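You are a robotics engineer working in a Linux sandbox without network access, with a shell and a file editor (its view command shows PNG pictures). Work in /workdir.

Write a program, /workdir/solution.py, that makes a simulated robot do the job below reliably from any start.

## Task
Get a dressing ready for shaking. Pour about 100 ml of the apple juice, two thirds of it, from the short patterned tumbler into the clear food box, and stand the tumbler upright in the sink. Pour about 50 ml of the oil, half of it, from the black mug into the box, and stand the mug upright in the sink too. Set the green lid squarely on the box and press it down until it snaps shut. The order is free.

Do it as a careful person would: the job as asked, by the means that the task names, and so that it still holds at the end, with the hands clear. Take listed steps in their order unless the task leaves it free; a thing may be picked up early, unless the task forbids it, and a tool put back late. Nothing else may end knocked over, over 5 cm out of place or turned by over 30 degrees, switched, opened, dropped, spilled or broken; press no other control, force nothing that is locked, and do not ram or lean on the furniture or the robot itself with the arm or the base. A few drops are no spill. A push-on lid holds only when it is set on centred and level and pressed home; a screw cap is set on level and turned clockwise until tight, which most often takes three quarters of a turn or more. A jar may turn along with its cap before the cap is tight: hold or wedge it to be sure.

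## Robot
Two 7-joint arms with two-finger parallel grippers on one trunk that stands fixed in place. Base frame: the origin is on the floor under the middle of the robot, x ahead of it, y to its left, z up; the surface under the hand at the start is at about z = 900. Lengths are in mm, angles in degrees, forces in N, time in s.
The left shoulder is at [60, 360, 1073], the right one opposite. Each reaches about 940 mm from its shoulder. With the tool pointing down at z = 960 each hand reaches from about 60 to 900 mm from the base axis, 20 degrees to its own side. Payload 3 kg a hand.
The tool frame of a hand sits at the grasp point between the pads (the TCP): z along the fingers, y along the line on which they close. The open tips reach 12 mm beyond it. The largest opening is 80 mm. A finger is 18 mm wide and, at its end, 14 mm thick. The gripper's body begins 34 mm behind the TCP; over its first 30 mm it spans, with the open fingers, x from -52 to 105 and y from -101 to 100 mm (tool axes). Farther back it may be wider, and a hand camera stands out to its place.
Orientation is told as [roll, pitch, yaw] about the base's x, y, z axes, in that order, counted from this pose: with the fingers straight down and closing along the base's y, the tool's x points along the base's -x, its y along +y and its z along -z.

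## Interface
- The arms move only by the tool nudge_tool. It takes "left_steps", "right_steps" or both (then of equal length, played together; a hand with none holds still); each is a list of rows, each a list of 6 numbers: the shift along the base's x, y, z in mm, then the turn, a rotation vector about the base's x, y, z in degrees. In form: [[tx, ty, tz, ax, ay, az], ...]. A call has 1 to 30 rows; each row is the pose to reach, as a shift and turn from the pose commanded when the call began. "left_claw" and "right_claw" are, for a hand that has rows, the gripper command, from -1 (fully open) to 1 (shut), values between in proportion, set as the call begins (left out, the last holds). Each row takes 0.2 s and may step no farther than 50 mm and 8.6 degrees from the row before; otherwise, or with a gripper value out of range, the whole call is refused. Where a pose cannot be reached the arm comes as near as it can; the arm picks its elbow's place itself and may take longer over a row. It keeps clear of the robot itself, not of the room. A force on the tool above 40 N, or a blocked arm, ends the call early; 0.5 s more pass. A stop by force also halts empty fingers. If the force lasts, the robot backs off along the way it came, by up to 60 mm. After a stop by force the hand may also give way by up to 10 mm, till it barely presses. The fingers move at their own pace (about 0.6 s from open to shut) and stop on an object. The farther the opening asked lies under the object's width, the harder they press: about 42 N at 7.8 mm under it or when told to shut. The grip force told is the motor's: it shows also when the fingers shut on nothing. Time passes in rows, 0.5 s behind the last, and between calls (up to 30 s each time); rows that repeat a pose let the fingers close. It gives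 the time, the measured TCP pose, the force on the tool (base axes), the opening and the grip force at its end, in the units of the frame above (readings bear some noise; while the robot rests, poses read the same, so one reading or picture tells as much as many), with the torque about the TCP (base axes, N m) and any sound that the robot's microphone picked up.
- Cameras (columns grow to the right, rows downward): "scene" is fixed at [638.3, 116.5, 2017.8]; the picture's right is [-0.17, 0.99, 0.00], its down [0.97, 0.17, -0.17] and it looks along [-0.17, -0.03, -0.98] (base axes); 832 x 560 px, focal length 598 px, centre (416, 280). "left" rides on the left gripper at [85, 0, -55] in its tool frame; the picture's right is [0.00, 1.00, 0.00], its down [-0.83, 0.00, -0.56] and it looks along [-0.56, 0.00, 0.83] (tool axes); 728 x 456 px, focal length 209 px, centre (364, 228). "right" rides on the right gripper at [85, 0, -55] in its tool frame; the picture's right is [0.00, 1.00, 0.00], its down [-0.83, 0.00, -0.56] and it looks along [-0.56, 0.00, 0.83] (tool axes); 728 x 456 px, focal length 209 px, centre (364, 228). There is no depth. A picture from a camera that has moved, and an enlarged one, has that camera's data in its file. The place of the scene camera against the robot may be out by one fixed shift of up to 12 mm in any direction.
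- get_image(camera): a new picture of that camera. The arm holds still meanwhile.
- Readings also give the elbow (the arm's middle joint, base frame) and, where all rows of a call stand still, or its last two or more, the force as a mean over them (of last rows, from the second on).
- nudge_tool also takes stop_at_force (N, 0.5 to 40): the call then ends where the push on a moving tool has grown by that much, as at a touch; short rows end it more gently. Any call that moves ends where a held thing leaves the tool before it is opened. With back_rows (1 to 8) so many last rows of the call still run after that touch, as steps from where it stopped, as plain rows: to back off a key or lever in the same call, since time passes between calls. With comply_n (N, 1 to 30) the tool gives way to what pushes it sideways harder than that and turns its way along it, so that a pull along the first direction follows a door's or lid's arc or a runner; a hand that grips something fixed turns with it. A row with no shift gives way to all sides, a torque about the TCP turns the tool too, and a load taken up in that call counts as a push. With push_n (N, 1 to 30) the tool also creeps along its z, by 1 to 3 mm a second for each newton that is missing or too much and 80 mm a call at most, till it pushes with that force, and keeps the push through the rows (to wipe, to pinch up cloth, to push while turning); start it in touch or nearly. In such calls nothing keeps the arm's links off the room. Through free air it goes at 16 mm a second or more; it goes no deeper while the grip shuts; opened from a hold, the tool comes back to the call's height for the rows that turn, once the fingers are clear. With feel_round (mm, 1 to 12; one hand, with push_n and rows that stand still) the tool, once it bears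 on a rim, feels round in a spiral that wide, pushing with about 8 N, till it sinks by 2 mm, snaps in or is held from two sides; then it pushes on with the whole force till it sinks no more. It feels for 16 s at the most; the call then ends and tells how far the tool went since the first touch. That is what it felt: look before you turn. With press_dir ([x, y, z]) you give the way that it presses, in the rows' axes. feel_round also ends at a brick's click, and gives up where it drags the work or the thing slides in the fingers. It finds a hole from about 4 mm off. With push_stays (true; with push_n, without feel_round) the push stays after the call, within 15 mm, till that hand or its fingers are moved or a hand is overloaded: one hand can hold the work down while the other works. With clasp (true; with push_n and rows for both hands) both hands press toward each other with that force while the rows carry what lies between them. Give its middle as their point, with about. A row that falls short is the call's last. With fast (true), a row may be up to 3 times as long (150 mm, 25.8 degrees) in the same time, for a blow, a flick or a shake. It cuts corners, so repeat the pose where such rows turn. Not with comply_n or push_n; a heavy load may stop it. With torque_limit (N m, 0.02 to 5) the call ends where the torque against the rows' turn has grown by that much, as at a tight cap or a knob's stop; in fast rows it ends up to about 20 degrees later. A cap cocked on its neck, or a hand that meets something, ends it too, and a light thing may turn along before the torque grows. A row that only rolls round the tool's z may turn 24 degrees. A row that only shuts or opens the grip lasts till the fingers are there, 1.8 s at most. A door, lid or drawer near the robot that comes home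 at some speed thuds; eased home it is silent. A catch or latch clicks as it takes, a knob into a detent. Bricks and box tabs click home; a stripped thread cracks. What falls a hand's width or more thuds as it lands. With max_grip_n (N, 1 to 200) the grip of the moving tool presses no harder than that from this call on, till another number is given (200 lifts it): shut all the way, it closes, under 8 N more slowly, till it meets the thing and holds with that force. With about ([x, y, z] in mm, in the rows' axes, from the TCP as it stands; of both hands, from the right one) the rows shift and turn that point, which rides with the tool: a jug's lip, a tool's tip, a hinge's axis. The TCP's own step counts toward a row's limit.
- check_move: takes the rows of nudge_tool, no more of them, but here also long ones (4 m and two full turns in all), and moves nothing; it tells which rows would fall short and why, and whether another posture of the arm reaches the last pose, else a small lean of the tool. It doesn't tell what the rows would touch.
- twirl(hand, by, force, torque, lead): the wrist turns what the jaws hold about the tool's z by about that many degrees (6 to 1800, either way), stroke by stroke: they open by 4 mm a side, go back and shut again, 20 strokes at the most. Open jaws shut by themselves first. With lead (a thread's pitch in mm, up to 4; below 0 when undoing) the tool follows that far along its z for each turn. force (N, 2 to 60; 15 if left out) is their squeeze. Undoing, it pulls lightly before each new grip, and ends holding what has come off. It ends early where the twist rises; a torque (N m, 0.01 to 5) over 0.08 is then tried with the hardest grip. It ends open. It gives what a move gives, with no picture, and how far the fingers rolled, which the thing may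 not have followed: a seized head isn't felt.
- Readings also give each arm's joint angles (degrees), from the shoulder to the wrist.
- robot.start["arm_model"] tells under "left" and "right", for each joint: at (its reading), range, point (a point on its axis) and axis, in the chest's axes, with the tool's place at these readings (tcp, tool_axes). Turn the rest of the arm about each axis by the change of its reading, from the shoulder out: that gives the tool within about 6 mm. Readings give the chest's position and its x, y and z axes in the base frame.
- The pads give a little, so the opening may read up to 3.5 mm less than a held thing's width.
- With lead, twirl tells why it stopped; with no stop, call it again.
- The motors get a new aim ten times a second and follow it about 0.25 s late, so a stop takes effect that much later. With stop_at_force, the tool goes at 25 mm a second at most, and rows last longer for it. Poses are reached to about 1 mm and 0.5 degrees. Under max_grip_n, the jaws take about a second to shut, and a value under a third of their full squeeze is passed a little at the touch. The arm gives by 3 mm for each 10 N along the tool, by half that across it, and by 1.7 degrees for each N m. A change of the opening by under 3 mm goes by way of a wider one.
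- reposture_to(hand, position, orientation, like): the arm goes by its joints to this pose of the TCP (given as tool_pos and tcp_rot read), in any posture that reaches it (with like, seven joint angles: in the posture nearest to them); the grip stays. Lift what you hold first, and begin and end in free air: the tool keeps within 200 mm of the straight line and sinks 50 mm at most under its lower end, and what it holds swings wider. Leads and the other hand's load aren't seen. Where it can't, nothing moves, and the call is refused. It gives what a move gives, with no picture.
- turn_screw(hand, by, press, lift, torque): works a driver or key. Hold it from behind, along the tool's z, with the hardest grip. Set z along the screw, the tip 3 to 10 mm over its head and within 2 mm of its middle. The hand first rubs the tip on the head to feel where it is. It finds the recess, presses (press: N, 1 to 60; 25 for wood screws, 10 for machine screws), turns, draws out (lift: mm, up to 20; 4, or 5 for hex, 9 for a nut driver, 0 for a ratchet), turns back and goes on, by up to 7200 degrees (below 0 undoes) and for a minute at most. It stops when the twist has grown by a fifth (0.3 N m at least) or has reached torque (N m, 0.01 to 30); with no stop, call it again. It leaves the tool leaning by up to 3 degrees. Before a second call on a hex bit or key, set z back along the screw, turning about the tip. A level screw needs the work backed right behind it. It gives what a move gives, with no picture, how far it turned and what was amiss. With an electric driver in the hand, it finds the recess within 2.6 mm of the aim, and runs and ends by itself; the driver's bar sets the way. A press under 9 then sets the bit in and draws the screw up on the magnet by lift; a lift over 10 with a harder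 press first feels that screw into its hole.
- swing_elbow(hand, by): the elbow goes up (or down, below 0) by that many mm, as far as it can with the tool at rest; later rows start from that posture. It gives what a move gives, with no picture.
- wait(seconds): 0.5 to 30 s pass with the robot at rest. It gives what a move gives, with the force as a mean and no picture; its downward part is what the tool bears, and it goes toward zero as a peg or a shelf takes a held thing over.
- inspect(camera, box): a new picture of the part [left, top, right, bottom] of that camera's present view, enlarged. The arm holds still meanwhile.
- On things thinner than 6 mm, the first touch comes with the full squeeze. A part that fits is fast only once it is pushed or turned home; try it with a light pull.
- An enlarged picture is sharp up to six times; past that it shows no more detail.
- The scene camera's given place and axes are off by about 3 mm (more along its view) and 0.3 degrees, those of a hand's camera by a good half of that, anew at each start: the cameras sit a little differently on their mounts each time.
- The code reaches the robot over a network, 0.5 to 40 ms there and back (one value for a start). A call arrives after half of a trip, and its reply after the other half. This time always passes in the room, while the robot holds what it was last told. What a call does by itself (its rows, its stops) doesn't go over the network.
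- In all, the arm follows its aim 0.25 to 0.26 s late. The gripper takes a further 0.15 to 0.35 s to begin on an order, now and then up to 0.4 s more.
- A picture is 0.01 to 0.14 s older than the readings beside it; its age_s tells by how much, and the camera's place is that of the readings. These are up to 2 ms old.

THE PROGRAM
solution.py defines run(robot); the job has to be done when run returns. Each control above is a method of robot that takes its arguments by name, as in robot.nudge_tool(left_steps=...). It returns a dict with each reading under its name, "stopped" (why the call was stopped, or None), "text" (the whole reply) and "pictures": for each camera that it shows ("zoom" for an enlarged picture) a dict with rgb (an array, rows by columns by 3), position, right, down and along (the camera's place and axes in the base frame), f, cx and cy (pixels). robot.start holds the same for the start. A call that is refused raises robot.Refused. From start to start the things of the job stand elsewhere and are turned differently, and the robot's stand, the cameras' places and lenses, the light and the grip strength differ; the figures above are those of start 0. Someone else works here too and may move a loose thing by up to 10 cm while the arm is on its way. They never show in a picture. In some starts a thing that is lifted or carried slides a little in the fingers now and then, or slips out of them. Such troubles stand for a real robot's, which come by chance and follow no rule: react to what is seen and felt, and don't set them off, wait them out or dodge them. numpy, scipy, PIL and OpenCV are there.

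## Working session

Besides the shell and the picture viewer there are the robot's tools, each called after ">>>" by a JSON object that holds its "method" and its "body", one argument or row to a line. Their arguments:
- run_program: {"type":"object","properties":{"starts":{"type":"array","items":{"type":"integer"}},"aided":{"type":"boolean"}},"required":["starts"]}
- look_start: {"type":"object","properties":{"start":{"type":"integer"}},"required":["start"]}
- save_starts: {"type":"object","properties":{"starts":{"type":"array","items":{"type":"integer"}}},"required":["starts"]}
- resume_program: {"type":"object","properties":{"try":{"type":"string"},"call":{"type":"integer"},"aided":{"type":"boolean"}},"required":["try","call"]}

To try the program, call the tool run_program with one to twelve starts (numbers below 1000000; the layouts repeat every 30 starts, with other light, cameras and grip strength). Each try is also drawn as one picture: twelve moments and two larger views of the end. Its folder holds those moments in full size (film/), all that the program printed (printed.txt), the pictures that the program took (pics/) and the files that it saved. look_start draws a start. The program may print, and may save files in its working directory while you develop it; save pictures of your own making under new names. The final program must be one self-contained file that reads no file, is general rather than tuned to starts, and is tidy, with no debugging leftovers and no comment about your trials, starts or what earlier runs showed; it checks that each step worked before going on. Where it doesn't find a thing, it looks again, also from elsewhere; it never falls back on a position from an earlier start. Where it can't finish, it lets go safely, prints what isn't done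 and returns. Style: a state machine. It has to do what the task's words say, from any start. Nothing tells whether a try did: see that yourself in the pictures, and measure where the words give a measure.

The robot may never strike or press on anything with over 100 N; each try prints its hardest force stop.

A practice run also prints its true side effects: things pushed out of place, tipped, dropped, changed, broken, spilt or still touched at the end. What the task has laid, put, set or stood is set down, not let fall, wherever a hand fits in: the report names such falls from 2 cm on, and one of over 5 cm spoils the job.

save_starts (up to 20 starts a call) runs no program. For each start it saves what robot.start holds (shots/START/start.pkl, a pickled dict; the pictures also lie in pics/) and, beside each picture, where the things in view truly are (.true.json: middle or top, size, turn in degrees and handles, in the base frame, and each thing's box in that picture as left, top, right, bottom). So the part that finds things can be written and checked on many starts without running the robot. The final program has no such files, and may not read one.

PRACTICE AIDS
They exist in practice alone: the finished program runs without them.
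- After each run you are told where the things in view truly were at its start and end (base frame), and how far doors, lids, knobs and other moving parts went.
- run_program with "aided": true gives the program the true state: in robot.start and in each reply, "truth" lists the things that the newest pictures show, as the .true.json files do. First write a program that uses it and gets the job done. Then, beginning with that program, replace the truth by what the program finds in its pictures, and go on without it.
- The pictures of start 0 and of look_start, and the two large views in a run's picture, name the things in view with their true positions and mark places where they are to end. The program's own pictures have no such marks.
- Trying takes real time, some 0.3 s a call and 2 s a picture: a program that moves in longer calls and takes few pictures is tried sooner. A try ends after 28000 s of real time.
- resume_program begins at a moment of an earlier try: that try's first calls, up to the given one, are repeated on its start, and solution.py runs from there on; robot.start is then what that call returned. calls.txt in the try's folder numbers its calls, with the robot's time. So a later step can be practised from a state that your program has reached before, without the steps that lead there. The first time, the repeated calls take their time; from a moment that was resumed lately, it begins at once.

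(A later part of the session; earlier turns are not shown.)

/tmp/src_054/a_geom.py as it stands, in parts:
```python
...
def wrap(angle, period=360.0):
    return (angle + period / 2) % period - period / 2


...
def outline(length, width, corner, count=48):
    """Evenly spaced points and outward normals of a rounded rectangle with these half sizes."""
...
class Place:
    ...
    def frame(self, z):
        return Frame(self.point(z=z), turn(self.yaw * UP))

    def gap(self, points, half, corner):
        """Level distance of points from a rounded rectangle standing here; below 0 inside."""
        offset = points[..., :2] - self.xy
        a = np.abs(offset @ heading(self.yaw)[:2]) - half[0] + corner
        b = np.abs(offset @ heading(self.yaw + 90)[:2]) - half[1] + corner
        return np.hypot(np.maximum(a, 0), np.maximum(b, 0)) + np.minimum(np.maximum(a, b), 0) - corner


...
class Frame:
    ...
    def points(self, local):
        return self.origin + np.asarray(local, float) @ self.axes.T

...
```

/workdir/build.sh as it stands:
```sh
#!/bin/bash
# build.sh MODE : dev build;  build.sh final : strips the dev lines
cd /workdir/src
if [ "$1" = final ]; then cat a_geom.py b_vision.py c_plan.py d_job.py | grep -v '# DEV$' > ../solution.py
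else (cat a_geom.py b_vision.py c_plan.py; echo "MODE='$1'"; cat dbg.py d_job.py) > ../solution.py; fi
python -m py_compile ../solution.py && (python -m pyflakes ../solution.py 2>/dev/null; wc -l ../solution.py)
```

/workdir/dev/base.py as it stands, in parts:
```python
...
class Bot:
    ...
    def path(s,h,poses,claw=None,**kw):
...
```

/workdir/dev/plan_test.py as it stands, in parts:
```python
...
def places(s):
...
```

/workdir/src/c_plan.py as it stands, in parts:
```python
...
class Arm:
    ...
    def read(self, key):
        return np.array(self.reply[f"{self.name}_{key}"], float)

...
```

```bash
cd /workdir; cat > /tmp/gaps.py <<'EOF'
import sys,os
sys.argv=sys.argv[:1]
exec(open('/workdir/dev/plan_test.py').read().split("if __name__")[0])
for s in range(30):
    if not os.path.exists(f'/workdir/shots/{s}'): continue
    P=places(s)
    if P is None: print(s,'?'); continue
    b=P['box']; pts=b.frame(0).points(np.c_[outline(81,45,26)[0],np.zeros(48)])
    print(s,b.xy,round(wrap(b.yaw,180)),'gap',round(P['drainer'].gap(pts,(170,145),20).min()))
EOF
python /tmp/gaps.py | paste - - -
```

```text
0 [ 477. -135.] 19 gap 92	1 [ 434. -132.] -90 gap 74	2 [582. -79.] 86 gap 22
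3 [ 427. -178.] 38 gap 145	4 [287. -76.] 80 gap 212	5 [505. -72.] 30 gap 65
6 [ 480. -150.] -90 gap 128	7 [394. -63.] 0 gap 128	8 [ 386. -146.] -26 gap 83
9 [ 380. -150.] -90 gap 128	10 [ 411. -172.] -35 gap 60	11 [424. -92.] 21 gap 95
12 [441. -91.] 32 gap 79	13 [ 459. -195.] 6 gap 111	14 [ 329. -173.] 0 gap 143
15 [ 483. -134.] -84 gap 70	16 [466. -68.] 18 gap 53	17 [498. -58.] 8 gap 22
18 [390. -96.] -2 gap 132	19 [ 432. -124.] -21 gap 37	20 [428. -89.] 3 gap 143
21 [531. -88.] 35 gap 40	22 [452. -86.] -25 gap 67	23 [ 458. -153.] 11 gap 61
24 [ 438. -133.] -86 gap 116	25 [ 449. -187.] 9 gap 121	26 [ 359. -182.] 6 gap 111
27 [ 426. -175.] -39 gap 147	28 [ 572. -141.] 11 gap 47	29 [ 433. -162.] 10 gap 37
```

```bash
cd /workdir; ./build.sh final; awk 'length>120' solution.py; grep -n "DEV\|log(\|truth\|open(\|seen(self" solution.py; diff runs/051_start84/solution.py solution.py; rm -rf /tmp/src_056; cp -r src /tmp/src_056
```

```text
1541 ../solution.py
183:        logs = np.log(picture["rgb"].astype(np.float32) + 10)
361c361,362
<     """Fits the lid to its green outline. Returns its frame and the share of the outline that fits."""
---
>     """Fits the held lid to its green outline. Returns its frame and the share of the outline that fits."""
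>     stiffness = np.array([0.05, 0.05, 0.05, 0.3, 0.05, 5.0])  # it may slide and tip between the pads, but not twist
389c390
<         change = least_squares(lambda change: np.r_[scale * np.arctan(misses(change) / scale), 0.05 * change], change).x
---
>         change = least_squares(lambda x: np.r_[scale * np.arctan(misses(x) / scale), stiffness * x], change).x
732a734
>     roll: float  # of the hand, outward from square to the lid
747c749,750
<         tool = lid @ Frame(np.array([0, 43.0 * self.side, 16.7]), turn([-4 * self.side, 0, 0]) @ self.held.axes.T)
---
>         roll = turn([-self.roll * self.side, 0, 0])
>         tool = lid @ Frame([0, 27.2 * self.side, 5.8] + roll @ [0, 15 * self.side, 12], roll @ self.held.axes.T)
761c764,767
< LID_PINCHES = [LidPinch(side, sense) for side in (1, -1) for sense in (1, -1)]
---
> def lid_pinches(lid):
>     """A lid that leans may also be pinched with the hand nearer to upright, which takes less room."""
>     rolls = (4, 13, 22) if abs(lid.tilt - 90) < 70 else (4,)
>     return [LidPinch(side, sense, roll) for side in (1, -1) for sense in (1, -1) for roll in rolls]
820,823c826,834
< def unsteadiness(touches, lid, box):
<     """A lid that rests on the box bears a touch best on the side toward the box's middle."""
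<     raised = lid is not None and lid.origin[2] > COUNTER + 25
<     return np.linalg.norm(touches[:, :2] - box.xy, axis=1) / 40 if raised else 0.0
---
> def best_taking(scores, paths, clearance, ease, pinches, lid, box):
>     """The number of the best path whose first three legs, which take the lid, are passable; else None.
> 
>     A square pinch holds best, and a lid that rests on the box bears a touch best toward the box's middle.
>     """
>     scores = scores - [0.04 * pinch.roll for pinch in pinches]
>     if lid.origin[2] > COUNTER + 25:
>         scores -= np.linalg.norm(paths[:, 2, :2] - box.xy, axis=1) / 40
>     return next((k for k in np.argsort(-scores) if passable(clearance[k, :3], ease[k, :3])), None)
836c847,848
<         paths.append([arm.pose, high[0], start, high[0], pinch.viewing(arm, end), high[1], laying, high[2], nudging])
---
>         paths.append([arm.pose, drawn_back(start, 100), start, high[0],
>                       pinch.viewing(arm, end), high[1], laying, high[2], nudging])
840c852
<     scores = merit(clearance, ease, 30.0) - length_of(paths) / 4000 - unsteadiness(paths[:, 2], lid, box)
---
>     scores = merit(clearance, ease, 30.0) - length_of(paths) / 4000
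843,844c855,856
<     k = np.argmax(scores)
<     return cases[k] if lid is None or passable(clearance[k, :3], ease[k, :3]) else (None, box)
---
>     k = best_taking(scores, paths, clearance, ease, [case[0] for case in cases], lid, box) if lid else scores.argmax()
>     return (None, box) if k is None else cases[k]
849c861
<     cases = [Turnover(pinch, end) for pinch in LID_PINCHES for end in (1, -1)]
---
>     cases = [Turnover(pinch, end) for pinch in lid_pinches(lid) for end in (1, -1)]
853c865
<         paths.append([arm.pose, at_height(start, 1025), start, at_height(start, 1025), turnover.offering(arm)])
---
>         paths.append([arm.pose, drawn_back(start, 100), start, at_height(start, 1025), turnover.offering(arm)])
857,858c869,891
<     k = np.argmax(scores - unsteadiness(paths[:, 2], lid, room.places["box"]))
<     return cases[k] if passable(clearance[k, :3], ease[k, :3]) else None
---
>     k = best_taking(scores, paths, clearance, ease, [case.pinch for case in cases], lid, room.places["box"])
>     return None if k is None else cases[k]
> 
> 
> def plan_slide(arm, room, lid, home):
>     """Where shut fingers bear on a lid that lies hemmed in, and the shift that frees it. home is a free spot."""
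> 
>     def freedom(shift):
>         stops = [Place(lid.origin[:2] + part * shift[:2], lid.place.yaw) for part in (0.3, 0.6, 1)]
>         gaps = [room.clearance(lid_spheres(stop.frame(COUNTER + 45)), ["lid", "counter"]) for stop in stops]
>         end = stops[-1].xy
>         safe = room.on_open_counter(end) and room.behind_edge(end) > 90
>         return sum(gaps) - 0.2 * distance(end, home) if safe else -np.inf
> 
>     shift = max((110 * heading(toward) for toward in range(0, 360, 15)), key=freedom)
>     starts = np.array([arm.pose_for(lid.points([along, 0, 0]) + 16.5 * UP, turn(yaw * UP) @ FINGERS_DOWN)
>                        for along in (-45, 0, 45) for yaw in range(0, 360, 15)])
>     paths = [[arm.pose, shifted(start, 100 * UP), start, shifted(start, shift)] for start in starts]
>     clearance, ease, _ = rate_paths(arm, room, paths, ignore=["lid", "counter"])
>     k = np.argmax(merit(clearance[:, 1:], ease[:, 1:], 15.0) + (starts[:, :3] - lid.origin) @ shift / 5000)
>     if freedom(shift) == -np.inf or not passable(clearance[k], ease[k]):
>         raise Trouble("no room to slide the lid out")
>     return starts[k], shift
1007c1040
< TRIES = 6
---
> TRIES = 8
1022a1056
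>         self.missed_at = None  # where the lid lay when the fingers last failed to get it
1276,1279c1310,1316
<         upright = lid.tilt < 90
<         pinch = plan_lid(arm, room, LID_PINCHES, lid)[0] if upright else plan_turnover(arm, room, lid)
<         if pinch is None or abs(lid.tilt - 90) < 35:
<             self.draw_flat(lid)
---
>         upright, steep = lid.tilt < 90, abs(lid.tilt - 90) < 35
>         missed = self.missed_at is not None and distance(lid.origin, self.missed_at) < 5
>         pinch = plan_lid(arm, room, lid_pinches(lid), lid)[0] if upright else plan_turnover(arm, room, lid)
>         if pinch is None or steep or missed:
>             self.missed_at = None
>             free = self.draw_flat if steep else self.slide_out
>             free(lid)
1281c1318,1319
<         touch, out = pinch.taking(arm, lid), lid.axes[:, 2] * (1 if upright else -1)
---
>         touch, self.missed_at = pinch.taking(arm, lid), lid.origin
>         out = -axes_of(touch)[:, 2]
1286,1287c1324,1325
<         arm.move([shifted(touch, 15 * out)], speed=100)
<         if not arm.feel(shifted(touch, -10 * out), 2, speed=10) or (arm.pose - touch)[:3] @ out > 8:
---
>         met = arm.feel(shifted(touch, 15 * out), 3) or arm.feel(shifted(touch, -10 * out), 2, speed=10)
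>         if not met or (arm.pose - touch)[:3] @ out > 8:
1294c1332
<         self.taken_from = arm.pose
---
>         self.taken_from, self.missed_at = arm.pose, None
1312a1351,1361
> 
>     def slide_out(self, lid):
>         """Slides a lid that lies hemmed in onto free counter, with shut fingers in its hollow."""
>         arm = self.right
>         start, shift = plan_slide(arm, self.room, lid, self.lid_spot)
>         arm.travel(self.room, shifted(start, 70 * UP), ignore=["lid"], opening=0)
>         if arm.feel(shifted(start, 20 * UP), 3) or not arm.feel(at_height(start, COUNTER + 10), 2, speed=10):
>             raise Trouble("the fingers did not meet the lid where they should")
>         arm.move([shifted(arm.pose, -UP)])
>         arm.feel(shifted(arm.pose, shift), 8)
>         self.leads["lid"] = [arm.pose[:2], lid.origin[:2]]
```

>>> {"method": "run_program", "body": {
  "starts": [90,91,92,93,94,95,96,97,98,99,100,101],
  "aided": false
}}

```text
start 90: the program ran to its end; ended at 434 s after 94 calls; force stops 0; side effects: none; picture: runs/056_start90/film.png
truly, at the start (base frame, mm): patterned tumbler middle [752.0, 59.0, 946.0], turned -78.0 degrees; food box middle [477.0, -135.0, 930.0], turned 19.0 degrees; sink bowl top [721.0, 408.0, 750.0], turned -90.0 degrees; mug middle [379.0, 406.0, 941.0], turned -174.0 degrees; beer bottle middle [676.0, 124.0, 1004.0], turned -90.0 degrees; table fork middle [549.0, 162.0, 907.0], turned -17.0 degrees; dish brush middle [589.0, 75.0, 922.0], turned -24.0 degrees; lid middle [490.0, -321.0, 913.0], turned -90.0 degrees; tall glass middle [810.0, 125.0, 964.0], turned -82.0 degrees
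truly, at the end (base frame, mm): patterned tumbler middle [640.0, 346.0, 796.0], turned 63.0 degrees; food box middle [476.0, -137.0, 930.0], turned 18.0 degrees; sink bowl top [721.0, 408.0, 750.0], turned -90.0 degrees; mug middle [683.0, 527.0, 791.0], turned 42.0 degrees; sink plug middle [465.0, 630.0, 913.0], turned -90.0 degrees; table fork middle [549.0, 162.0, 907.0], turned -17.0 degrees
truly, parts that move: soap pump slides from 0 (shut) to 11 (open) mm: -0 at the start, -0 to -0 on the way, -0 at the end; tap lever turns from 0 (shut) to 40 (open) degrees: 0 at the start, 0 to 0 on the way, 0 at the end; relief valve slides from 0 (shut) to 8 (open) mm: -0 at the start, -0 to -0 on the way, -0 at the end; sprayer plunger slides from 0 (shut) to 85 (open) mm: 0 at the start, 0 to 0 on the way, 0 at the end; thumb lever turns from 0 (shut) to 14 (open) degrees: -0 at the start, -0 to -0 on the way, -0 at the end
Poured 98 ml of juice.
Poured 47 ml of oil.
All done.

start 91: the program ran to its end; ended at 394 s after 89 calls; force stops 0; side effects: none; picture: runs/056_start91/film.png
truly, at the start (base frame, mm): patterned tumbler middle [652.0, 59.0, 946.0], turned -78.0 degrees; food box middle [434.0, -132.0, 930.0], turned -90.0 degrees; sink bowl top [621.0, 408.0, 750.0], turned -90.0 degrees; mug middle [318.0, 503.0, 941.0], turned 179.0 degrees; dish drainer middle [698.0, -177.0, 950.0], turned -90.0 degrees; mixer tap spout middle [829.0, 528.0, 1170.0], turned to 24.0 degrees (shut 0.0, open 60.0); beer bottle middle [576.0, 124.0, 1004.0], turned -90.0 degrees; dish brush middle [489.0, 75.0, 922.0], turned -24.0 degrees; tall glass middle [710.0, 125.0, 964.0], turned -82.0 degrees; pressure sprayer bottle middle [891.0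, 39.0, 993.0], turned -90.0 degrees; table fork middle [449.0, 162.0, 907.0], turned -17.0 degrees; tall glass middle [810.0, 128.0, 964.0], turned -65.0 degrees; soap pump middle [868.0, 177.0, 1056.0], slid to -0.0 (shut 0.0, open 11.0); chequered chopping board middle [927.0, 341.0, 1072.0], turned -90.0 degrees; pump collar middle [872.0, 181.0, 973.0], turned -86.0 degrees; lid middle [390.0, -321.0, 913.0], turned -90.0 degrees
truly, at the end (base frame, mm): patterned tumbler middle [569.0, 301.0, 796.0], turned 69.0 degrees; food box middle [431.0, -135.0, 930.0], turned -89.0 degrees; sink bowl top [621.0, 408.0, 750.0], turned -90.0 degrees; mug middle [581.0, 524.0, 791.0], turned 43.0 degrees; sink plug middle [365.0, 630.0, 913.0], turned -90.0 degrees; beer bottle middle [576.0, 124.0, 1004.0], turned -90.0 degrees; table fork middle [449.0, 162.0, 907.0], turned -17.0 degrees; relief valve middle [628.0, -563.0, 960.0], slid to -0.0 (shut 0.0, open 8.0); funnel middle [605.0, -715.0, 962.0], turned -90.0 degrees
truly, parts that move: mixer tap spout turns from 0 (shut) to 60 (open) degrees: 24 at the start, 24 to 24 on the way, 24 at the end; soap pump slides from 0 (shut) to 11 (open) mm: -0 at the start, -0 to -0 on the way, -0 at the end; relief valve slides from 0 (shut) to 8 (open) mm: -0 at the start, -0 to -0 on the way, -0 at the end; tap lever turns from 0 (shut) to 40 (open) degrees: 0 at the start, 0 to 0 on the way, 0 at the end; sprayer plunger slides from 0 (shut) to 85 (open) mm: 0 at the start, 0 to 0 on the way, 0 at the end; thumb lever turns from 0 (shut) to 14 (open) degrees: -0 at the start, -0 to -0 on the way, -0 at the end
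Poured 94 ml of juice.
Poured 49 ml of oil.
All done.

start 92: the program ran to its end; ended at 397 s after 89 calls; force stops 0; side effects: none; picture: runs/056_start92/film.png
truly, at the start (base frame, mm): patterned tumbler middle [752.0, 109.0, 946.0], turned -78.0 degrees; food box middle [582.0, -79.0, 930.0], turned 86.0 degrees; sink bowl top [721.0, 458.0, 750.0], turned -90.0 degrees; mug middle [377.0, 363.0, 941.0], turned 124.0 degrees; beer bottle middle [676.0, 174.0, 1004.0], turned -90.0 degrees; table fork middle [549.0, 212.0, 907.0], turned -17.0 degrees; lid middle [490.0, -271.0, 913.0], turned -90.0 degrees; dish brush middle [589.0, 125.0, 922.0], turned -24.0 degrees
truly, at the end (base frame, mm): patterned tumbler middle [646.0, 392.0, 796.0], turned 133.0 degrees; food box middle [584.0, -81.0, 930.0], turned 85.0 degrees; sink bowl top [721.0, 458.0, 750.0], turned -90.0 degrees; mug middle [643.0, 540.0, 791.0], turned 107.0 degrees; table fork middle [549.0, 212.0, 907.0], turned -17.0 degrees; sink plug middle [465.0, 680.0, 913.0], turned -90.0 degrees; beer bottle middle [676.0, 174.0, 1004.0], turned -90.0 degrees
truly, parts that move: soap pump slides from 0 (shut) to 11 (open) mm: -0 at the start, -0 to -0 on the way, -0 at the end; relief valve slides from 0 (shut) to 8 (open) mm: -0 at the start, -0 to -0 on the way, -0 at the end; sprayer plunger slides from 0 (shut) to 85 (open) mm: 0 at the start, 0 to 0 on the way, 0 at the end; tap lever turns from 0 (shut) to 40 (open) degrees: 0 at the start, 0 to 0 on the way, 0 at the end; mixer tap spout turns from 0 (shut) to 60 (open) degrees: 24 at the start, 24 to 24 on the way, 24 at the end; thumb lever turns from 0 (shut) to 14 (open) degrees: -0 at the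 start, -0 to -0 on the way, -0 at the end
Poured 111 ml of juice.
Poured 47 ml of oil.
All done.

start 93: the program ran to its end; ended at 456 s after 96 calls; force stops 0; side effects: none; picture: runs/056_start93/film.png
truly, at the start (base frame, mm): patterned tumbler middle [752.0, 9.0, 946.0], turned -78.0 degrees; food box middle [427.0, -178.0, 930.0], turned 38.0 degrees; sink bowl top [721.0, 358.0, 750.0], turned -90.0 degrees; mug middle [384.0, 431.0, 941.0], turned -150.0 degrees; lid middle [490.0, -371.0, 913.0], turned -90.0 degrees; beer bottle middle [676.0, 74.0, 1004.0], turned -90.0 degrees; dish brush middle [589.0, 25.0, 922.0], turned -24.0 degrees; table fork middle [549.0, 112.0, 907.0], turned -17.0 degrees; dish drainer middle [798.0, -227.0, 950.0], turned -90.0 degrees; tall glass middle [810.0, 75.0, 964.0], turned -82.0 degrees
truly, at the end (base frame, mm): patterned tumbler middle [680.0, 248.0, 796.0], turned -161.0 degrees; food box middle [426.0, -181.0, 930.0], turned 38.0 degrees; sink bowl top [721.0, 358.0, 750.0], turned -90.0 degrees; mug middle [656.0, 454.0, 791.0], turned -164.0 degrees; sink plug middle [465.0, 580.0, 913.0], turned -90.0 degrees
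truly, parts that move: soap pump slides from 0 (shut) to 11 (open) mm: -0 at the start, -0 to -0 on the way, -0 at the end; tap lever turns from 0 (shut) to 40 (open) degrees: 0 at the start, 0 to 0 on the way, 0 at the end; mixer tap spout turns from 0 (shut) to 60 (open) degrees: 24 at the start, 24 to 24 on the way, 24 at the end; sprayer plunger slides from 0 (shut) to 85 (open) mm: 0 at the start, 0 to 0 on the way, 0 at the end
Poured 110 ml of juice.
Poured 47 ml of oil.
All done.

start 94: the program ran to its end; ended at 622 s after 255 calls; force stops 0; side effects: food box/cap is still touched; picture: runs/056_start94/film.png
truly, at the start (base frame, mm): patterned tumbler middle [652.0, 109.0, 946.0], turned -78.0 degrees; food box middle [287.0, -76.0, 930.0], turned 80.0 degrees; sink bowl top [621.0, 458.0, 750.0], turned -90.0 degrees; mug middle [371.0, 403.0, 941.0], turned -7.0 degrees; dish drainer middle [698.0, -127.0, 950.0], turned -90.0 degrees; beer bottle middle [576.0, 174.0, 1004.0], turned -90.0 degrees; lid middle [390.0, -271.0, 913.0], turned -90.0 degrees; dish brush middle [489.0, 125.0, 922.0], turned -24.0 degrees; table fork middle [449.0, 212.0, 907.0], turned -17.0 degrees; mixer tap spout middle [829.0, 578.0, 1170.0], turned to 24.0 degrees (shut 0.0, open 60.0); tall glass middle [710.0, 175.0, 964.0], turned -82.0 degrees
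truly, at the end (base frame, mm): patterned tumbler middle [545.0, 392.0, 796.0], turned -68.0 degrees; food box middle [287.0, -76.0, 930.0], turned 80.0 degrees; sink bowl top [621.0, 458.0, 750.0], turned -90.0 degrees; mug middle [562.0, 544.0, 791.0], turned -130.0 degrees; beer bottle middle [576.0, 174.0, 1004.0], turned -90.0 degrees; table fork middle [449.0, 212.0, 907.0], turned -17.0 degrees; mixer tap spout middle [829.0, 578.0, 1170.0], turned to 24.0 degrees (shut 0.0, open 60.0); sink plug middle [365.0, 680.0, 913.0], turned -90.0 degrees; funnel middle [605.0, -665.0, 962.0], turned -90.0 degrees
truly, parts that move: mixer tap spout turns from 0 (shut) to 60 (open) degrees: 24 at the start, 24 to 24 on the way, 24 at the end; relief valve slides from 0 (shut) to 8 (open) mm: -0 at the start, -0 to -0 on the way, -0 at the end; sprayer plunger slides from 0 (shut) to 85 (open) mm: 0 at the start, 0 to 0 on the way, 0 at the end; soap pump slides from 0 (shut) to 11 (open) mm: -0 at the start, -0 to -0 on the way, -0 at the end; tap lever turns from 0 (shut) to 40 (open) degrees: 0 at the start, 0 to 0 on the way, 0 at the end; dishwasher power button slides from 0 (shut) to 2 (open) mm: -0 at the start, -0 to -0 on the way, -0 at the end; dishwasher program dial turns from 0 (shut) to 240 (open) degrees: 0 at the start, 0 to 0 on the way, 0 at the end
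Poured 101 ml of juice.
Poured 47 ml of oil.
lay_lid: the right hand stopped on its way: stopped in row 1 (right hand): the held thing left the tool; the commanded pose is now the measured one
lay_lid: the right hand stopped on its way: stopped in row 19 (right hand): the held thing left the tool; the commanded pose is now the measured one
take_lid: the lid is nowhere to be seen
take_lid: the lid is nowhere to be seen
take_lid: the lid is nowhere to be seen
take_lid: the lid is nowhere to be seen
take_lid: the lid is nowhere to be seen
take_lid: the lid is nowhere to be seen
take_lid: the lid is nowhere to be seen
Not done: snap the lid on

start 95: the program ran to its end; ended at 475 s after 108 calls; force stops 0; side effects: none; picture: runs/056_start95/film.png
truly, at the start (base frame, mm): patterned tumbler middle [752.0, 109.0, 946.0], turned -78.0 degrees; food box middle [505.0, -72.0, 930.0], turned -150.0 degrees; sink bowl top [721.0, 458.0, 750.0], turned -90.0 degrees; mug middle [464.0, 458.0, 941.0], turned -150.0 degrees; beer bottle middle [676.0, 174.0, 1004.0], turned -90.0 degrees; table fork middle [549.0, 212.0, 907.0], turned -17.0 degrees; tall glass middle [810.0, 175.0, 964.0], turned -82.0 degrees; dish drainer middle [798.0, -127.0, 950.0], turned -90.0 degrees; dish brush middle [589.0, 125.0, 922.0], turned -24.0 degrees; lid middle [490.0, -271.0, 913.0], turned -90.0 degrees; mixer tap spout middle [929.0, 578.0, 1170.0], turned to 24.0 degrees (shut 0.0, open 60.0); soap pump middle [968.0, 227.0, 1056.0], slid to -0.0 (shut 0.0, open 11.0); tall glass middle [910.0, 178.0, 964.0], turned -65.0 degrees; pump collar middle [972.0, 231.0, 973.0], turned -86.0 degrees; chequered chopping board middle [1027.0, 391.0, 1072.0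], turned -90.0 degrees; soap dispenser middle [972.0, 231.0, 965.0], turned -86.0 degrees
truly, at the end (base frame, mm): patterned tumbler middle [637.0, 386.0, 796.0], turned 71.0 degrees; food box middle [507.0, -73.0, 930.0], turned -149.0 degrees; sink bowl top [721.0, 458.0, 750.0], turned -90.0 degrees; mug middle [679.0, 573.0, 791.0], turned 46.0 degrees; table fork middle [549.0, 212.0, 907.0], turned -17.0 degrees; sink plug middle [465.0, 680.0, 913.0], turned -90.0 degrees; beer bottle middle [676.0, 174.0, 1004.0], turned -90.0 degrees
truly, parts that move: mixer tap spout turns from 0 (shut) to 60 (open) degrees: 24 at the start, 24 to 24 on the way, 24 at the end; soap pump slides from 0 (shut) to 11 (open) mm: -0 at the start, -0 to -0 on the way, -0 at the end; relief valve slides from 0 (shut) to 8 (open) mm: -0 at the start, -0 to -0 on the way, -0 at the end; sprayer plunger slides from 0 (shut) to 85 (open) mm: 0 at the start, 0 to 0 on the way, 0 at the end; tap lever turns from 0 (shut) to 40 (open) degrees: 0 at the start, 0 to 0 on the way, 0 at the end; thumb lever turns from 0 (shut) to 14 (open) degrees: -0 at the start, -0 to -0 on the way, -0 at the end
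Poured 112 ml of juice.
Poured 49 ml of oil.
lay_lid: the right hand stopped on its way: stopped in row 16 (right hand): the held thing left the tool; the commanded pose is now the measured one
All done.

start 96: the program ran to its end; ended at 452 s after 111 calls; force stops 0; side effects: none; picture: runs/056_start96/film.png
truly, at the start (base frame, mm): patterned tumbler middle [752.0, 9.0, 946.0], turned -78.0 degrees; food box middle [480.0, -150.0, 930.0], turned -90.0 degrees; sink bowl top [721.0, 358.0, 750.0], turned -90.0 degrees; mug middle [394.0, 289.0, 941.0], turned -45.0 degrees; beer bottle middle [676.0, 74.0, 1004.0], turned -90.0 degrees; table fork middle [549.0, 112.0, 907.0], turned -17.0 degrees; lid middle [490.0, -371.0, 913.0], turned -90.0 degrees; dish brush middle [589.0, 25.0, 922.0], turned -24.0 degrees; sink plug middle [465.0, 580.0, 913.0], turned -90.0 degrees; tall glass middle [810.0, 75.0, 964.0], turned -82.0 degrees; mixer tap spout middle [929.0, 478.0, 1170.0], turned to 24.0 degrees (shut 0.0, open 60.0)
truly, at the end (base frame, mm): patterned tumbler middle [642.0, 294.0, 796.0], turned 80.0 degrees; food box middle [479.0, -153.0, 930.0], turned -89.0 degrees; sink bowl top [721.0, 358.0, 750.0], turned -90.0 degrees; mug middle [656.0, 458.0, 791.0], turned -157.0 degrees; sink plug middle [465.0, 580.0, 913.0], turned -90.0 degrees; spoon middle [475.0, 750.0, 909.0], turned -78.0 degrees
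truly, parts that move: mixer tap spout turns from 0 (shut) to 60 (open) degrees: 24 at the start, 24 to 24 on the way, 24 at the end; soap pump slides from 0 (shut) to 11 (open) mm: -0 at the start, -0 to -0 on the way, -0 at the end; tap lever turns from 0 (shut) to 40 (open) degrees: 0 at the start, 0 to 0 on the way, 0 at the end; relief valve slides from 0 (shut) to 8 (open) mm: -0 at the start, -0 to -0 on the way, -0 at the end; sprayer plunger slides from 0 (shut) to 85 (open) mm: 0 at the start, 0 to 0 on the way, 0 at the end; thumb lever turns from 0 (shut) to 14 (open) degrees: -0 at the start, -0 to -0 on the way, -0 at the end
Poured 102 ml of juice.
Poured 48 ml of oil.
lay_lid: the right hand stopped on its way: stopped in row 11 (right hand): the held thing left the tool; the commanded pose is now the measured one
All done.

start 97: the program ran to its end; ended at 383 s after 89 calls; force stops 0; side effects: none; picture: runs/056_start97/film.png
truly, at the start (base frame, mm): patterned tumbler middle [702.0, 109.0, 946.0], turned -78.0 degrees; food box middle [394.0, -63.0, 930.0], turned 0.0 degrees; sink bowl top [671.0, 458.0, 750.0], turned -90.0 degrees; mug middle [424.0, 554.0, 941.0], turned 63.0 degrees; beer bottle middle [626.0, 174.0, 1004.0], turned -90.0 degrees; table fork middle [499.0, 212.0, 907.0], turned -17.0 degrees; lid middle [440.0, -271.0, 913.0], turned -90.0 degrees; dish brush middle [539.0, 125.0, 922.0], turned -24.0 degrees; dish drainer middle [748.0, -127.0, 950.0], turned -90.0 degrees; tall glass middle [760.0, 175.0, 964.0], turned -82.0 degrees
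truly, at the end (base frame, mm): patterned tumbler middle [594.0, 395.0, 796.0], turned -58.0 degrees; food box middle [390.0, -60.0, 930.0], turned 0.0 degrees; sink bowl top [671.0, 458.0, 750.0], turned -90.0 degrees; mug middle [636.0, 563.0, 791.0], turned 8.0 degrees; table fork middle [499.0, 212.0, 907.0], turned -17.0 degrees; beer bottle middle [626.0, 174.0, 1004.0], turned -90.0 degrees; sink plug middle [415.0, 680.0, 913.0], turned -90.0 degrees
truly, parts that move: relief valve slides from 0 (shut) to 8 (open) mm: -0 at the start, -0 to -0 on the way, -0 at the end; soap pump slides from 0 (shut) to 11 (open) mm: -0 at the start, -0 to -0 on the way, -0 at the end; tap lever turns from 0 (shut) to 40 (open) degrees: 0 at the start, 0 to 0 on the way, 0 at the end; mixer tap spout turns from 0 (shut) to 60 (open) degrees: 24 at the start, 24 to 24 on the way, 24 at the end; sprayer plunger slides from 0 (shut) to 85 (open) mm: 0 at the start, 0 to 0 on the way, 0 at the end; thumb lever turns from 0 (shut) to 14 (open) degrees: -0 at the start, -0 to -0 on the way, -0 at the end
Poured 101 ml of juice.
Poured 53 ml of oil.
All done.

start 98: the program ran to its end; ended at 489 s after 133 calls; force stops 1, the hardest at 40 N; side effects: none; picture: runs/056_start98/film.png
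truly, at the start (base frame, mm): patterned tumbler middle [652.0, 59.0, 946.0], turned -78.0 degrees; food box middle [386.0, -146.0, 930.0], turned -26.0 degrees; sink bowl top [621.0, 408.0, 750.0], turned -90.0 degrees; mug middle [327.0, 433.0, 941.0], turned -129.0 degrees; beer bottle middle [576.0, 124.0, 1004.0], turned -90.0 degrees; table fork middle [449.0, 162.0, 907.0], turned -17.0 degrees; tall glass middle [710.0, 125.0, 964.0], turned -82.0 degrees; dish brush middle [489.0, 75.0, 922.0], turned -24.0 degrees; dish drainer middle [698.0, -177.0, 950.0], turned -90.0 degrees; lid middle [390.0, -321.0, 913.0], turned -90.0 degrees; soap pump middle [868.0, 177.0, 1056.0], slid to -0.0 (shut 0.0, open 11.0); mixer tap spout middle [829.0, 528.0, 1170.0], turned to 24.0 degrees (shut 0.0, open 60.0); tall glass middle [810.0, 128.0, 964.0], turned -65.0 degrees; pump collar middle [872.0, 180.0, 973.0], turned -86.0 degrees; chequered chopping board middle [927.0, 341.0, 1072.0], turned -90.0 degrees; soap dispenser middle [872.0, 180.0, 965.0], turned -86.0 degrees
truly, at the end (base frame, mm): patterned tumbler middle [543.0, 348.0, 796.0], turned -64.0 degrees; food box middle [385.0, -148.0, 930.0], turned -26.0 degrees; sink bowl top [621.0, 408.0, 750.0], turned -90.0 degrees; mug middle [554.0, 512.0, 791.0], turned -169.0 degrees; sink plug middle [365.0, 630.0, 913.0], turned -90.0 degrees; mixer tap spout middle [829.0, 528.0, 1170.0], turned to 24.0 degrees (shut 0.0, open 60.0); beer bottle middle [576.0, 124.0, 1004.0], turned -90.0 degrees; table fork middle [449.0, 162.0, 907.0], turned -17.0 degrees; funnel middle [605.0, -715.0, 962.0], turned -90.0 degrees
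truly, parts that move: soap pump slides from 0 (shut) to 11 (open) mm: -0 at the start, -0 to -0 on the way, -0 at the end; mixer tap spout turns from 0 (shut) to 60 (open) degrees: 24 at the start, 24 to 24 on the way, 24 at the end; relief valve slides from 0 (shut) to 8 (open) mm: -0 at the start, -0 to -0 on the way, -0 at the end; tap lever turns from 0 (shut) to 40 (open) degrees: 0 at the start, 0 to 0 on the way, 0 at the end; sprayer plunger slides from 0 (shut) to 85 (open) mm: 0 at the start, 0 to 0 on the way, 0 at the end
Poured 102 ml of juice.
Poured 48 ml of oil.
lay_lid: the right hand stopped on its way: stopped in row 10 (right hand): the held thing left the tool; the commanded pose is now the measured one
lay_lid: the lid's outline is not to be made out
lay_lid: the lid's outline is not to be made out
lay_lid: the lid's outline is not to be made out
lay_lid: the lid's outline is not to be made out
lay_lid: the lid's outline is not to be made out
lay_lid: the lid's outline is not to be made out
lay_lid: the lid's outline is not to be made out
lay_lid: the lid's outline is not to be made out
Not done: snap the lid on

start 99: the program ran to its end; ended at 384 s after 91 calls; force stops 0; side effects: none; picture: runs/056_start99/film.png
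truly, at the start (base frame, mm): patterned tumbler middle [652.0, 9.0, 946.0], turned -78.0 degrees; food box middle [380.0, -150.0, 930.0], turned -90.0 degrees; sink bowl top [621.0, 358.0, 750.0], turned -90.0 degrees; mug middle [336.0, 368.0, 941.0], turned -131.0 degrees; beer bottle middle [576.0, 74.0, 1004.0], turned -90.0 degrees; table fork middle [449.0, 112.0, 907.0], turned -17.0 degrees; dish drainer middle [698.0, -227.0, 950.0], turned -90.0 degrees; lid middle [390.0, -371.0, 913.0], turned -90.0 degrees; dish brush middle [489.0, 25.0, 922.0], turned -24.0 degrees; tall glass middle [710.0, 75.0, 964.0], turned -82.0 degrees; mixer tap spout middle [829.0, 478.0, 1170.0], turned to 24.0 degrees (shut 0.0, open 60.0)
truly, at the end (base frame, mm): patterned tumbler middle [546.0, 298.0, 796.0], turned -58.0 degrees; food box middle [378.0, -152.0, 930.0], turned -89.0 degrees; sink bowl top [621.0, 358.0, 750.0], turned -90.0 degrees; mug middle [553.0, 462.0, 791.0], turned -171.0 degrees; sink plug middle [365.0, 580.0, 913.0], turned -90.0 degrees; mixer tap spout middle [829.0, 478.0, 1170.0], turned to 24.0 degrees (shut 0.0, open 60.0); spoon middle [375.0, 750.0, 909.0], turned -78.0 degrees; beer bottle middle [576.0, 74.0, 1004.0], turned -90.0 degrees; table fork middle [449.0, 112.0, 907.0], turned -17.0 degrees
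truly, parts that move: mixer tap spout turns from 0 (shut) to 60 (open) degrees: 24 at the start, 24 to 24 on the way, 24 at the end; relief valve slides from 0 (shut) to 8 (open) mm: -0 at the start, -0 to -0 on the way, -0 at the end; soap pump slides from 0 (shut) to 11 (open) mm: -0 at the start, -0 to -0 on the way, -0 at the end; tap lever turns from 0 (shut) to 40 (open) degrees: 0 at the start, 0 to 0 on the way, 0 at the end; sprayer plunger slides from 0 (shut) to 85 (open) mm: 0 at the start, 0 to 0 on the way, 0 at the end
Poured 99 ml of juice.
Poured 48 ml of oil.
All done.

start 100: the program ran to its end; ended at 449 s after 95 calls; force stops 0; side effects: none; picture: runs/056_start100/film.png
truly, at the start (base frame, mm): patterned tumbler middle [652.0, 9.0, 946.0], turned -78.0 degrees; food box middle [411.0, -172.0, 930.0], turned 145.0 degrees; sink bowl top [621.0, 358.0, 750.0], turned -90.0 degrees; mug middle [361.0, 404.0, 941.0], turned 111.0 degrees; beer bottle middle [576.0, 74.0, 1004.0], turned -90.0 degrees; dish drainer middle [698.0, -227.0, 950.0], turned -90.0 degrees; mixer tap spout middle [829.0, 478.0, 1170.0], turned to 24.0 degrees (shut 0.0, open 60.0); table fork middle [449.0, 112.0, 907.0], turned -17.0 degrees; tall glass middle [710.0, 75.0, 964.0], turned -82.0 degrees; lid middle [390.0, -371.0, 913.0], turned -90.0 degrees; sprayer pump head middle [639.0, -522.0, 945.0], turned -5.0 degrees; relief valve middle [628.0, -613.0, 960.0], slid to -0.0 (shut 0.0, open 8.0); soap pump middle [868.0, 127.0, 1056.0], slid to -0.0 (shut 0.0, open 11.0); dish brush middle [489.0, 25.0, 922.0], turned -24.0 degrees; pot of basil middle [825.0, -535.0, 1025.0], turned -60.0 degrees; chequered chopping board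 middle [927.0, 291.0, 1072.0], turned -90.0 degrees
truly, at the end (base frame, mm): patterned tumbler middle [541.0, 294.0, 796.0], turned -58.0 degrees; food box middle [411.0, -170.0, 930.0], turned 146.0 degrees; sink bowl top [621.0, 358.0, 750.0], turned -90.0 degrees; mug middle [559.0, 459.0, 791.0], turned 72.0 degrees; sink plug middle [365.0, 580.0, 913.0], turned -90.0 degrees; mixer tap spout middle [829.0, 478.0, 1170.0], turned to 24.0 degrees (shut 0.0, open 60.0); spoon middle [375.0, 750.0, 909.0], turned -78.0 degrees; relief valve middle [628.0, -613.0, 960.0], slid to -0.0 (shut 0.0, open 8.0); beer bottle middle [576.0, 74.0, 1004.0], turned -90.0 degrees; table fork middle [449.0, 112.0, 907.0], turned -17.0 degrees
truly, parts that move: mixer tap spout turns from 0 (shut) to 60 (open) degrees: 24 at the start, 24 to 24 on the way, 24 at the end; relief valve slides from 0 (shut) to 8 (open) mm: -0 at the start, -0 to -0 on the way, -0 at the end; soap pump slides from 0 (shut) to 11 (open) mm: -0 at the start, -0 to -0 on the way, -0 at the end; tap lever turns from 0 (shut) to 40 (open) degrees: 0 at the start, 0 to 0 on the way, 0 at the end; sprayer plunger slides from 0 (shut) to 85 (open) mm: 0 at the start, 0 to 0 on the way, 0 at the end; thumb lever turns from 0 (shut) to 14 (open) degrees: -0 at the start, -0 to -0 on the way, -0 at the end
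Poured 99 ml of juice.
Poured 48 ml of oil.
All done.

start 101: the program ran to its end; ended at 470 s after 96 calls; force stops 0; side effects: none; picture: runs/056_start101/film.png
truly, at the start (base frame, mm): patterned tumbler middle [702.0, 109.0, 946.0], turned -78.0 degrees; food box middle [424.0, -92.0, 930.0], turned -159.0 degrees; sink bowl top [671.0, 458.0, 750.0], turned -90.0 degrees; mug middle [344.0, 463.0, 941.0], turned 14.0 degrees; beer bottle middle [626.0, 174.0, 1004.0], turned -90.0 degrees; lid middle [440.0, -271.0, 913.0], turned -90.0 degrees; table fork middle [499.0, 212.0, 907.0], turned -17.0 degrees; dish brush middle [539.0, 125.0, 922.0], turned -24.0 degrees; dish drainer middle [748.0, -127.0, 950.0], turned -90.0 degrees; tall glass middle [760.0, 175.0, 964.0], turned -82.0 degrees
truly, at the end (base frame, mm): patterned tumbler middle [592.0, 390.0, 796.0], turned -60.0 degrees; food box middle [421.0, -91.0, 930.0], turned -158.0 degrees; sink bowl top [671.0, 458.0, 750.0], turned -90.0 degrees; mug middle [619.0, 532.0, 791.0], turned -30.0 degrees; table fork middle [499.0, 212.0, 907.0], turned -17.0 degrees; beer bottle middle [626.0, 174.0, 1004.0], turned -90.0 degrees; sink plug middle [415.0, 680.0, 913.0], turned -90.0 degrees
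truly, parts that move: relief valve slides from 0 (shut) to 8 (open) mm: -0 at the start, -0 to -0 on the way, -0 at the end; soap pump slides from 0 (shut) to 11 (open) mm: -0 at the start, -0 to -0 on the way, -0 at the end; tap lever turns from 0 (shut) to 40 (open) degrees: 0 at the start, 0 to 0 on the way, 0 at the end; sprayer plunger slides from 0 (shut) to 85 (open) mm: 0 at the start, 0 to 0 on the way, 0 at the end; thumb lever turns from 0 (shut) to 14 (open) degrees: -0 at the start, -0 to -0 on the way, -0 at the end
Poured 100 ml of juice.
Poured 55 ml of oil.
All done.
```

View /workdir/runs/056_start94/film.png

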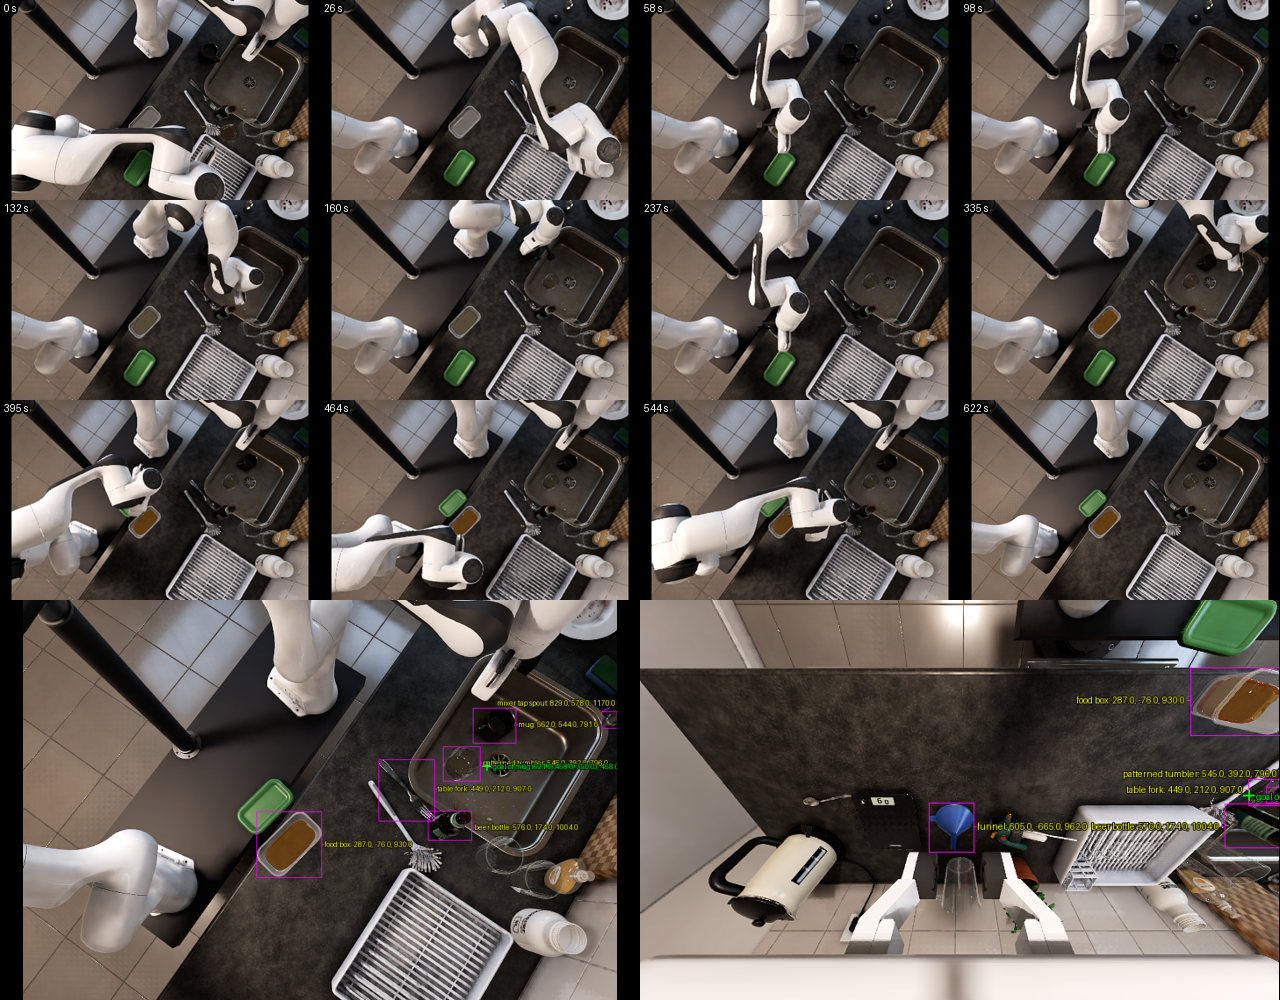

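```bash
cd /workdir; for s in 94 98; do echo "### $s"; sed -n '66,125p' runs/056_start$s/calls.txt | cut -c1-130; ls runs/056_start$s/pics/*.png | xargs -n1 basename | tr '\n' ' ' | cut -c1-900; echo; done
```

```text
### 94
66 335.3 s get_image
67 337.5 s nudge_tool
68 340.6 s nudge_tool
69 340.6 s inspect
70 346.2 s nudge_tool
71 346.2 s get_image
72 349.3 s nudge_tool
73 352.1 s nudge_tool
74 353.3 s nudge_tool
75 355.2 s nudge_tool
76 356.7 s nudge_tool
77 357.6 s nudge_tool
78 359.5 s nudge_tool
79 361.0 s nudge_tool
80 362.9 s nudge_tool
81 365.8 s nudge_tool
82 365.9 s inspect
83 368.2 s nudge_tool
84 368.3 s get_image
85 371.4 s nudge_tool
86 374.1 s nudge_tool
87 375.2 s nudge_tool
88 377.1 s nudge_tool
89 378.6 s nudge_tool
90 383.2 s nudge_tool
91 385.1 s nudge_tool
92 386.6 s nudge_tool
93 387.7 s nudge_tool
94 389.8 s nudge_tool
95 389.8 s inspect
96 392.6 s nudge_tool
97 392.6 s inspect
98 395.3 s nudge_tool
99 395.3 s inspect
100 398.1 s nudge_tool
101 398.1 s inspect
102 401.3 s nudge_tool
103 401.3 s inspect
104 404.1 s nudge_tool
105 404.1 s inspect
106 406.2 s nudge_tool
107 406.2 s inspect
108 409.0 s nudge_tool
109 409.0 s inspect
110 411.9 s nudge_tool
111 411.9 s inspect
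112 414.8 s nudge_tool
113 414.8 s inspect
114 417.1 s nudge_tool
115 418.6 s nudge_tool
116 419.7 s nudge_tool
117 422.4 s nudge_tool
118 422.4 s inspect
119 425.3 s nudge_tool
120 425.3 s inspect
121 428.2 s nudge_tool
122 428.3 s inspect
123 431.1 s nudge_tool
124 431.1 s inspect
125 434.6 s nudge_tool
000_left.png 000_right.png 000_scene.png 002_right.png 006_left.png 008_left.png 011_zoom.png 012_left.png 015_left.png 017_left.png 024_left.png 030_left.png 049_left.png 051_zoom.png 055_left.png 057_left.png 065_left.png 071_left.png 087_left.png 090_zoom.png 092_right.png 104_zoom.png 106_right.png 118_zoom.png 120_zoom.png 123_zoom.png 125_zoom.png 127_zoom.png 129_zoom.png 131_zoom.png 133_zoom.png 135_zoom.png 137_zoom.png 143_zoom.png 145_zoom.png 147_zoom.png 149_zoom.png 151_zoom.png 153_zoom.png 156_zoom.png 158_zoom.png 160_zoom.png 162_zoom.png 167_zoom.png 169_zoom.png 171_zoom.png 174_zoom.png 176_zoom.png 178_zoom.png 180_zoom.png 182_zoom.png 184_zoom.png 186_zoom.png 192_zoom.png 194_zoom.png 196_zoom.png 198_zoom.png 200_zoom.png 202_zoom.png 204_zoom.png 206_zoom.png 208_zoom.png 210_zoom.png 216_zoom.png 218_zoom.png 220_zoom.png 222_zoom.png 224_zoom.png 226_zoom.pn

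### 98
66 371.3 s nudge_tool
67 373.2 s nudge_tool
68 374.7 s nudge_tool
69 377.2 s nudge_tool
70 377.3 s get_image
71 379.5 s nudge_tool
72 382.6 s nudge_tool
73 382.6 s inspect
74 387.2 s nudge_tool
75 387.3 s get_image
76 390.5 s nudge_tool
77 393.1 s nudge_tool
78 394.2 s nudge_tool
79 396.1 s nudge_tool
80 397.6 s nudge_tool
81 402.4 s nudge_tool
82 402.4 s get_image
83 405.5 s nudge_tool
84 407.2 s nudge_tool
85 408.7 s nudge_tool
86 410.2 s nudge_tool
87 412.4 s nudge_tool
88 412.5 s inspect
89 414.5 s nudge_tool
90 414.6 s inspect
91 419.2 s nudge_tool
92 423.2 s nudge_tool
93 423.2 s get_image
94 426.4 s nudge_tool
95 429.2 s nudge_tool
96 430.3 s nudge_tool
97 431.3 s nudge_tool
98 433.2 s nudge_tool
99 437.3 s nudge_tool
100 441.2 s nudge_tool
101 441.2 s get_image
102 442.8 s nudge_tool
103 444.1 s nudge_tool
104 444.1 s get_image
105 445.7 s nudge_tool
106 447.0 s nudge_tool
107 447.0 s get_image
108 448.6 s nudge_tool
109 449.9 s nudge_tool
110 449.9 s get_image
111 451.4 s nudge_tool
112 452.7 s nudge_tool
113 452.8 s get_image
114 454.3 s nudge_tool
115 455.6 s nudge_tool
116 455.6 s get_image
117 457.2 s nudge_tool
118 458.5 s nudge_tool
119 458.5 s get_image
120 460.1 s nudge_tool
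121 461.4 s nudge_tool
122 461.4 s get_image
123 462.9 s nudge_tool
124 467.1 s nudge_tool
125 471.0 s nudge_tool
000_left.png 000_right.png 000_scene.png 002_right.png 006_left.png 008_left.png 011_zoom.png 012_left.png 014_left.png 016_left.png 023_left.png 029_left.png 048_left.png 050_zoom.png 053_left.png 055_left.png 064_left.png 070_left.png 091_left.png 094_zoom.png 096_right.png 104_right.png 110_zoom.png 113_zoom.png 116_right.png 125_right.png 128_right.png 131_right.png 134_right.png 137_right.png 140_right.png 143_right.png 147_right.png 
```

```bash
cd /workdir; cat > dev/mi.py <<'EOF'
import sys,numpy as np,cv2,json
out,cols,w=sys.argv[1],int(sys.argv[2]),int(sys.argv[3])
ims=[]
for f in sys.argv[4:]:
    a=cv2.imread(f); a=(255*(a/255.)**0.8).astype(np.uint8)
    a=cv2.resize(a,(w,w*456//728),interpolation=cv2.INTER_AREA); cv2.putText(a,f.split('start')[-1].replace('/pics','')[:-4],(3,14),0,.5,(0,255,255)); ims.append(a)
while len(ims)%cols: ims.append(ims[0]*0)
cv2.imwrite(out,np.vstack([np.hstack(ims[i:i+cols]) for i in range(0,len(ims),cols)]))
EOF
python dev/mi.py /tmp/m.png 3 480 runs/056_start94/pics/{104_zoom,106_right,118_zoom,120_zoom}.png runs/056_start98/pics/{104_right,110_zoom,113_zoom,116_right,125_right}.png; cat runs/056_start94/pics/118_zoom.json; echo; cat runs/056_start98/pics/125_right.json; echo; cat runs/056_start98/pics/104_right.json; ls runs/056_start98/film
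```

```text
{"position": [226.9, -39.6, 1170.4], "right": [-0.8667, 0.4987, 0.0019], "down": [0.4842, 0.8406, 0.2426], "along": [0.1194, 0.2113, -0.9701], "f": 417.9, "cx": 364.0, "cy": 336.0, "age_s": 0.097}
{"position": [299.8, -177.6, 1101.1], "right": [0.4593, 0.8883, 0.0012], "down": [0.7337, -0.3802, 0.5631], "along": [0.5007, -0.2577, -0.8264], "f": 208.9, "cx": 364.0, "cy": 228.0, "age_s": 0.106}
{"position": [359.3, -62.5, 1099.9], "right": [0.4447, 0.8957, 0.0007], "down": [0.7404, -0.3679, 0.5625], "along": [0.5041, -0.2496, -0.8267], "f": 208.9, "cx": 364.0, "cy": 228.0, "age_s": 0.114}00_0s.png
01_19s.png
02_56s.png
03_78s.png
04_121s.png
05_139s.png
06_165s.png
07_235s.png
08_354s.png
09_393s.png
10_461s.png
11_489s.png
```

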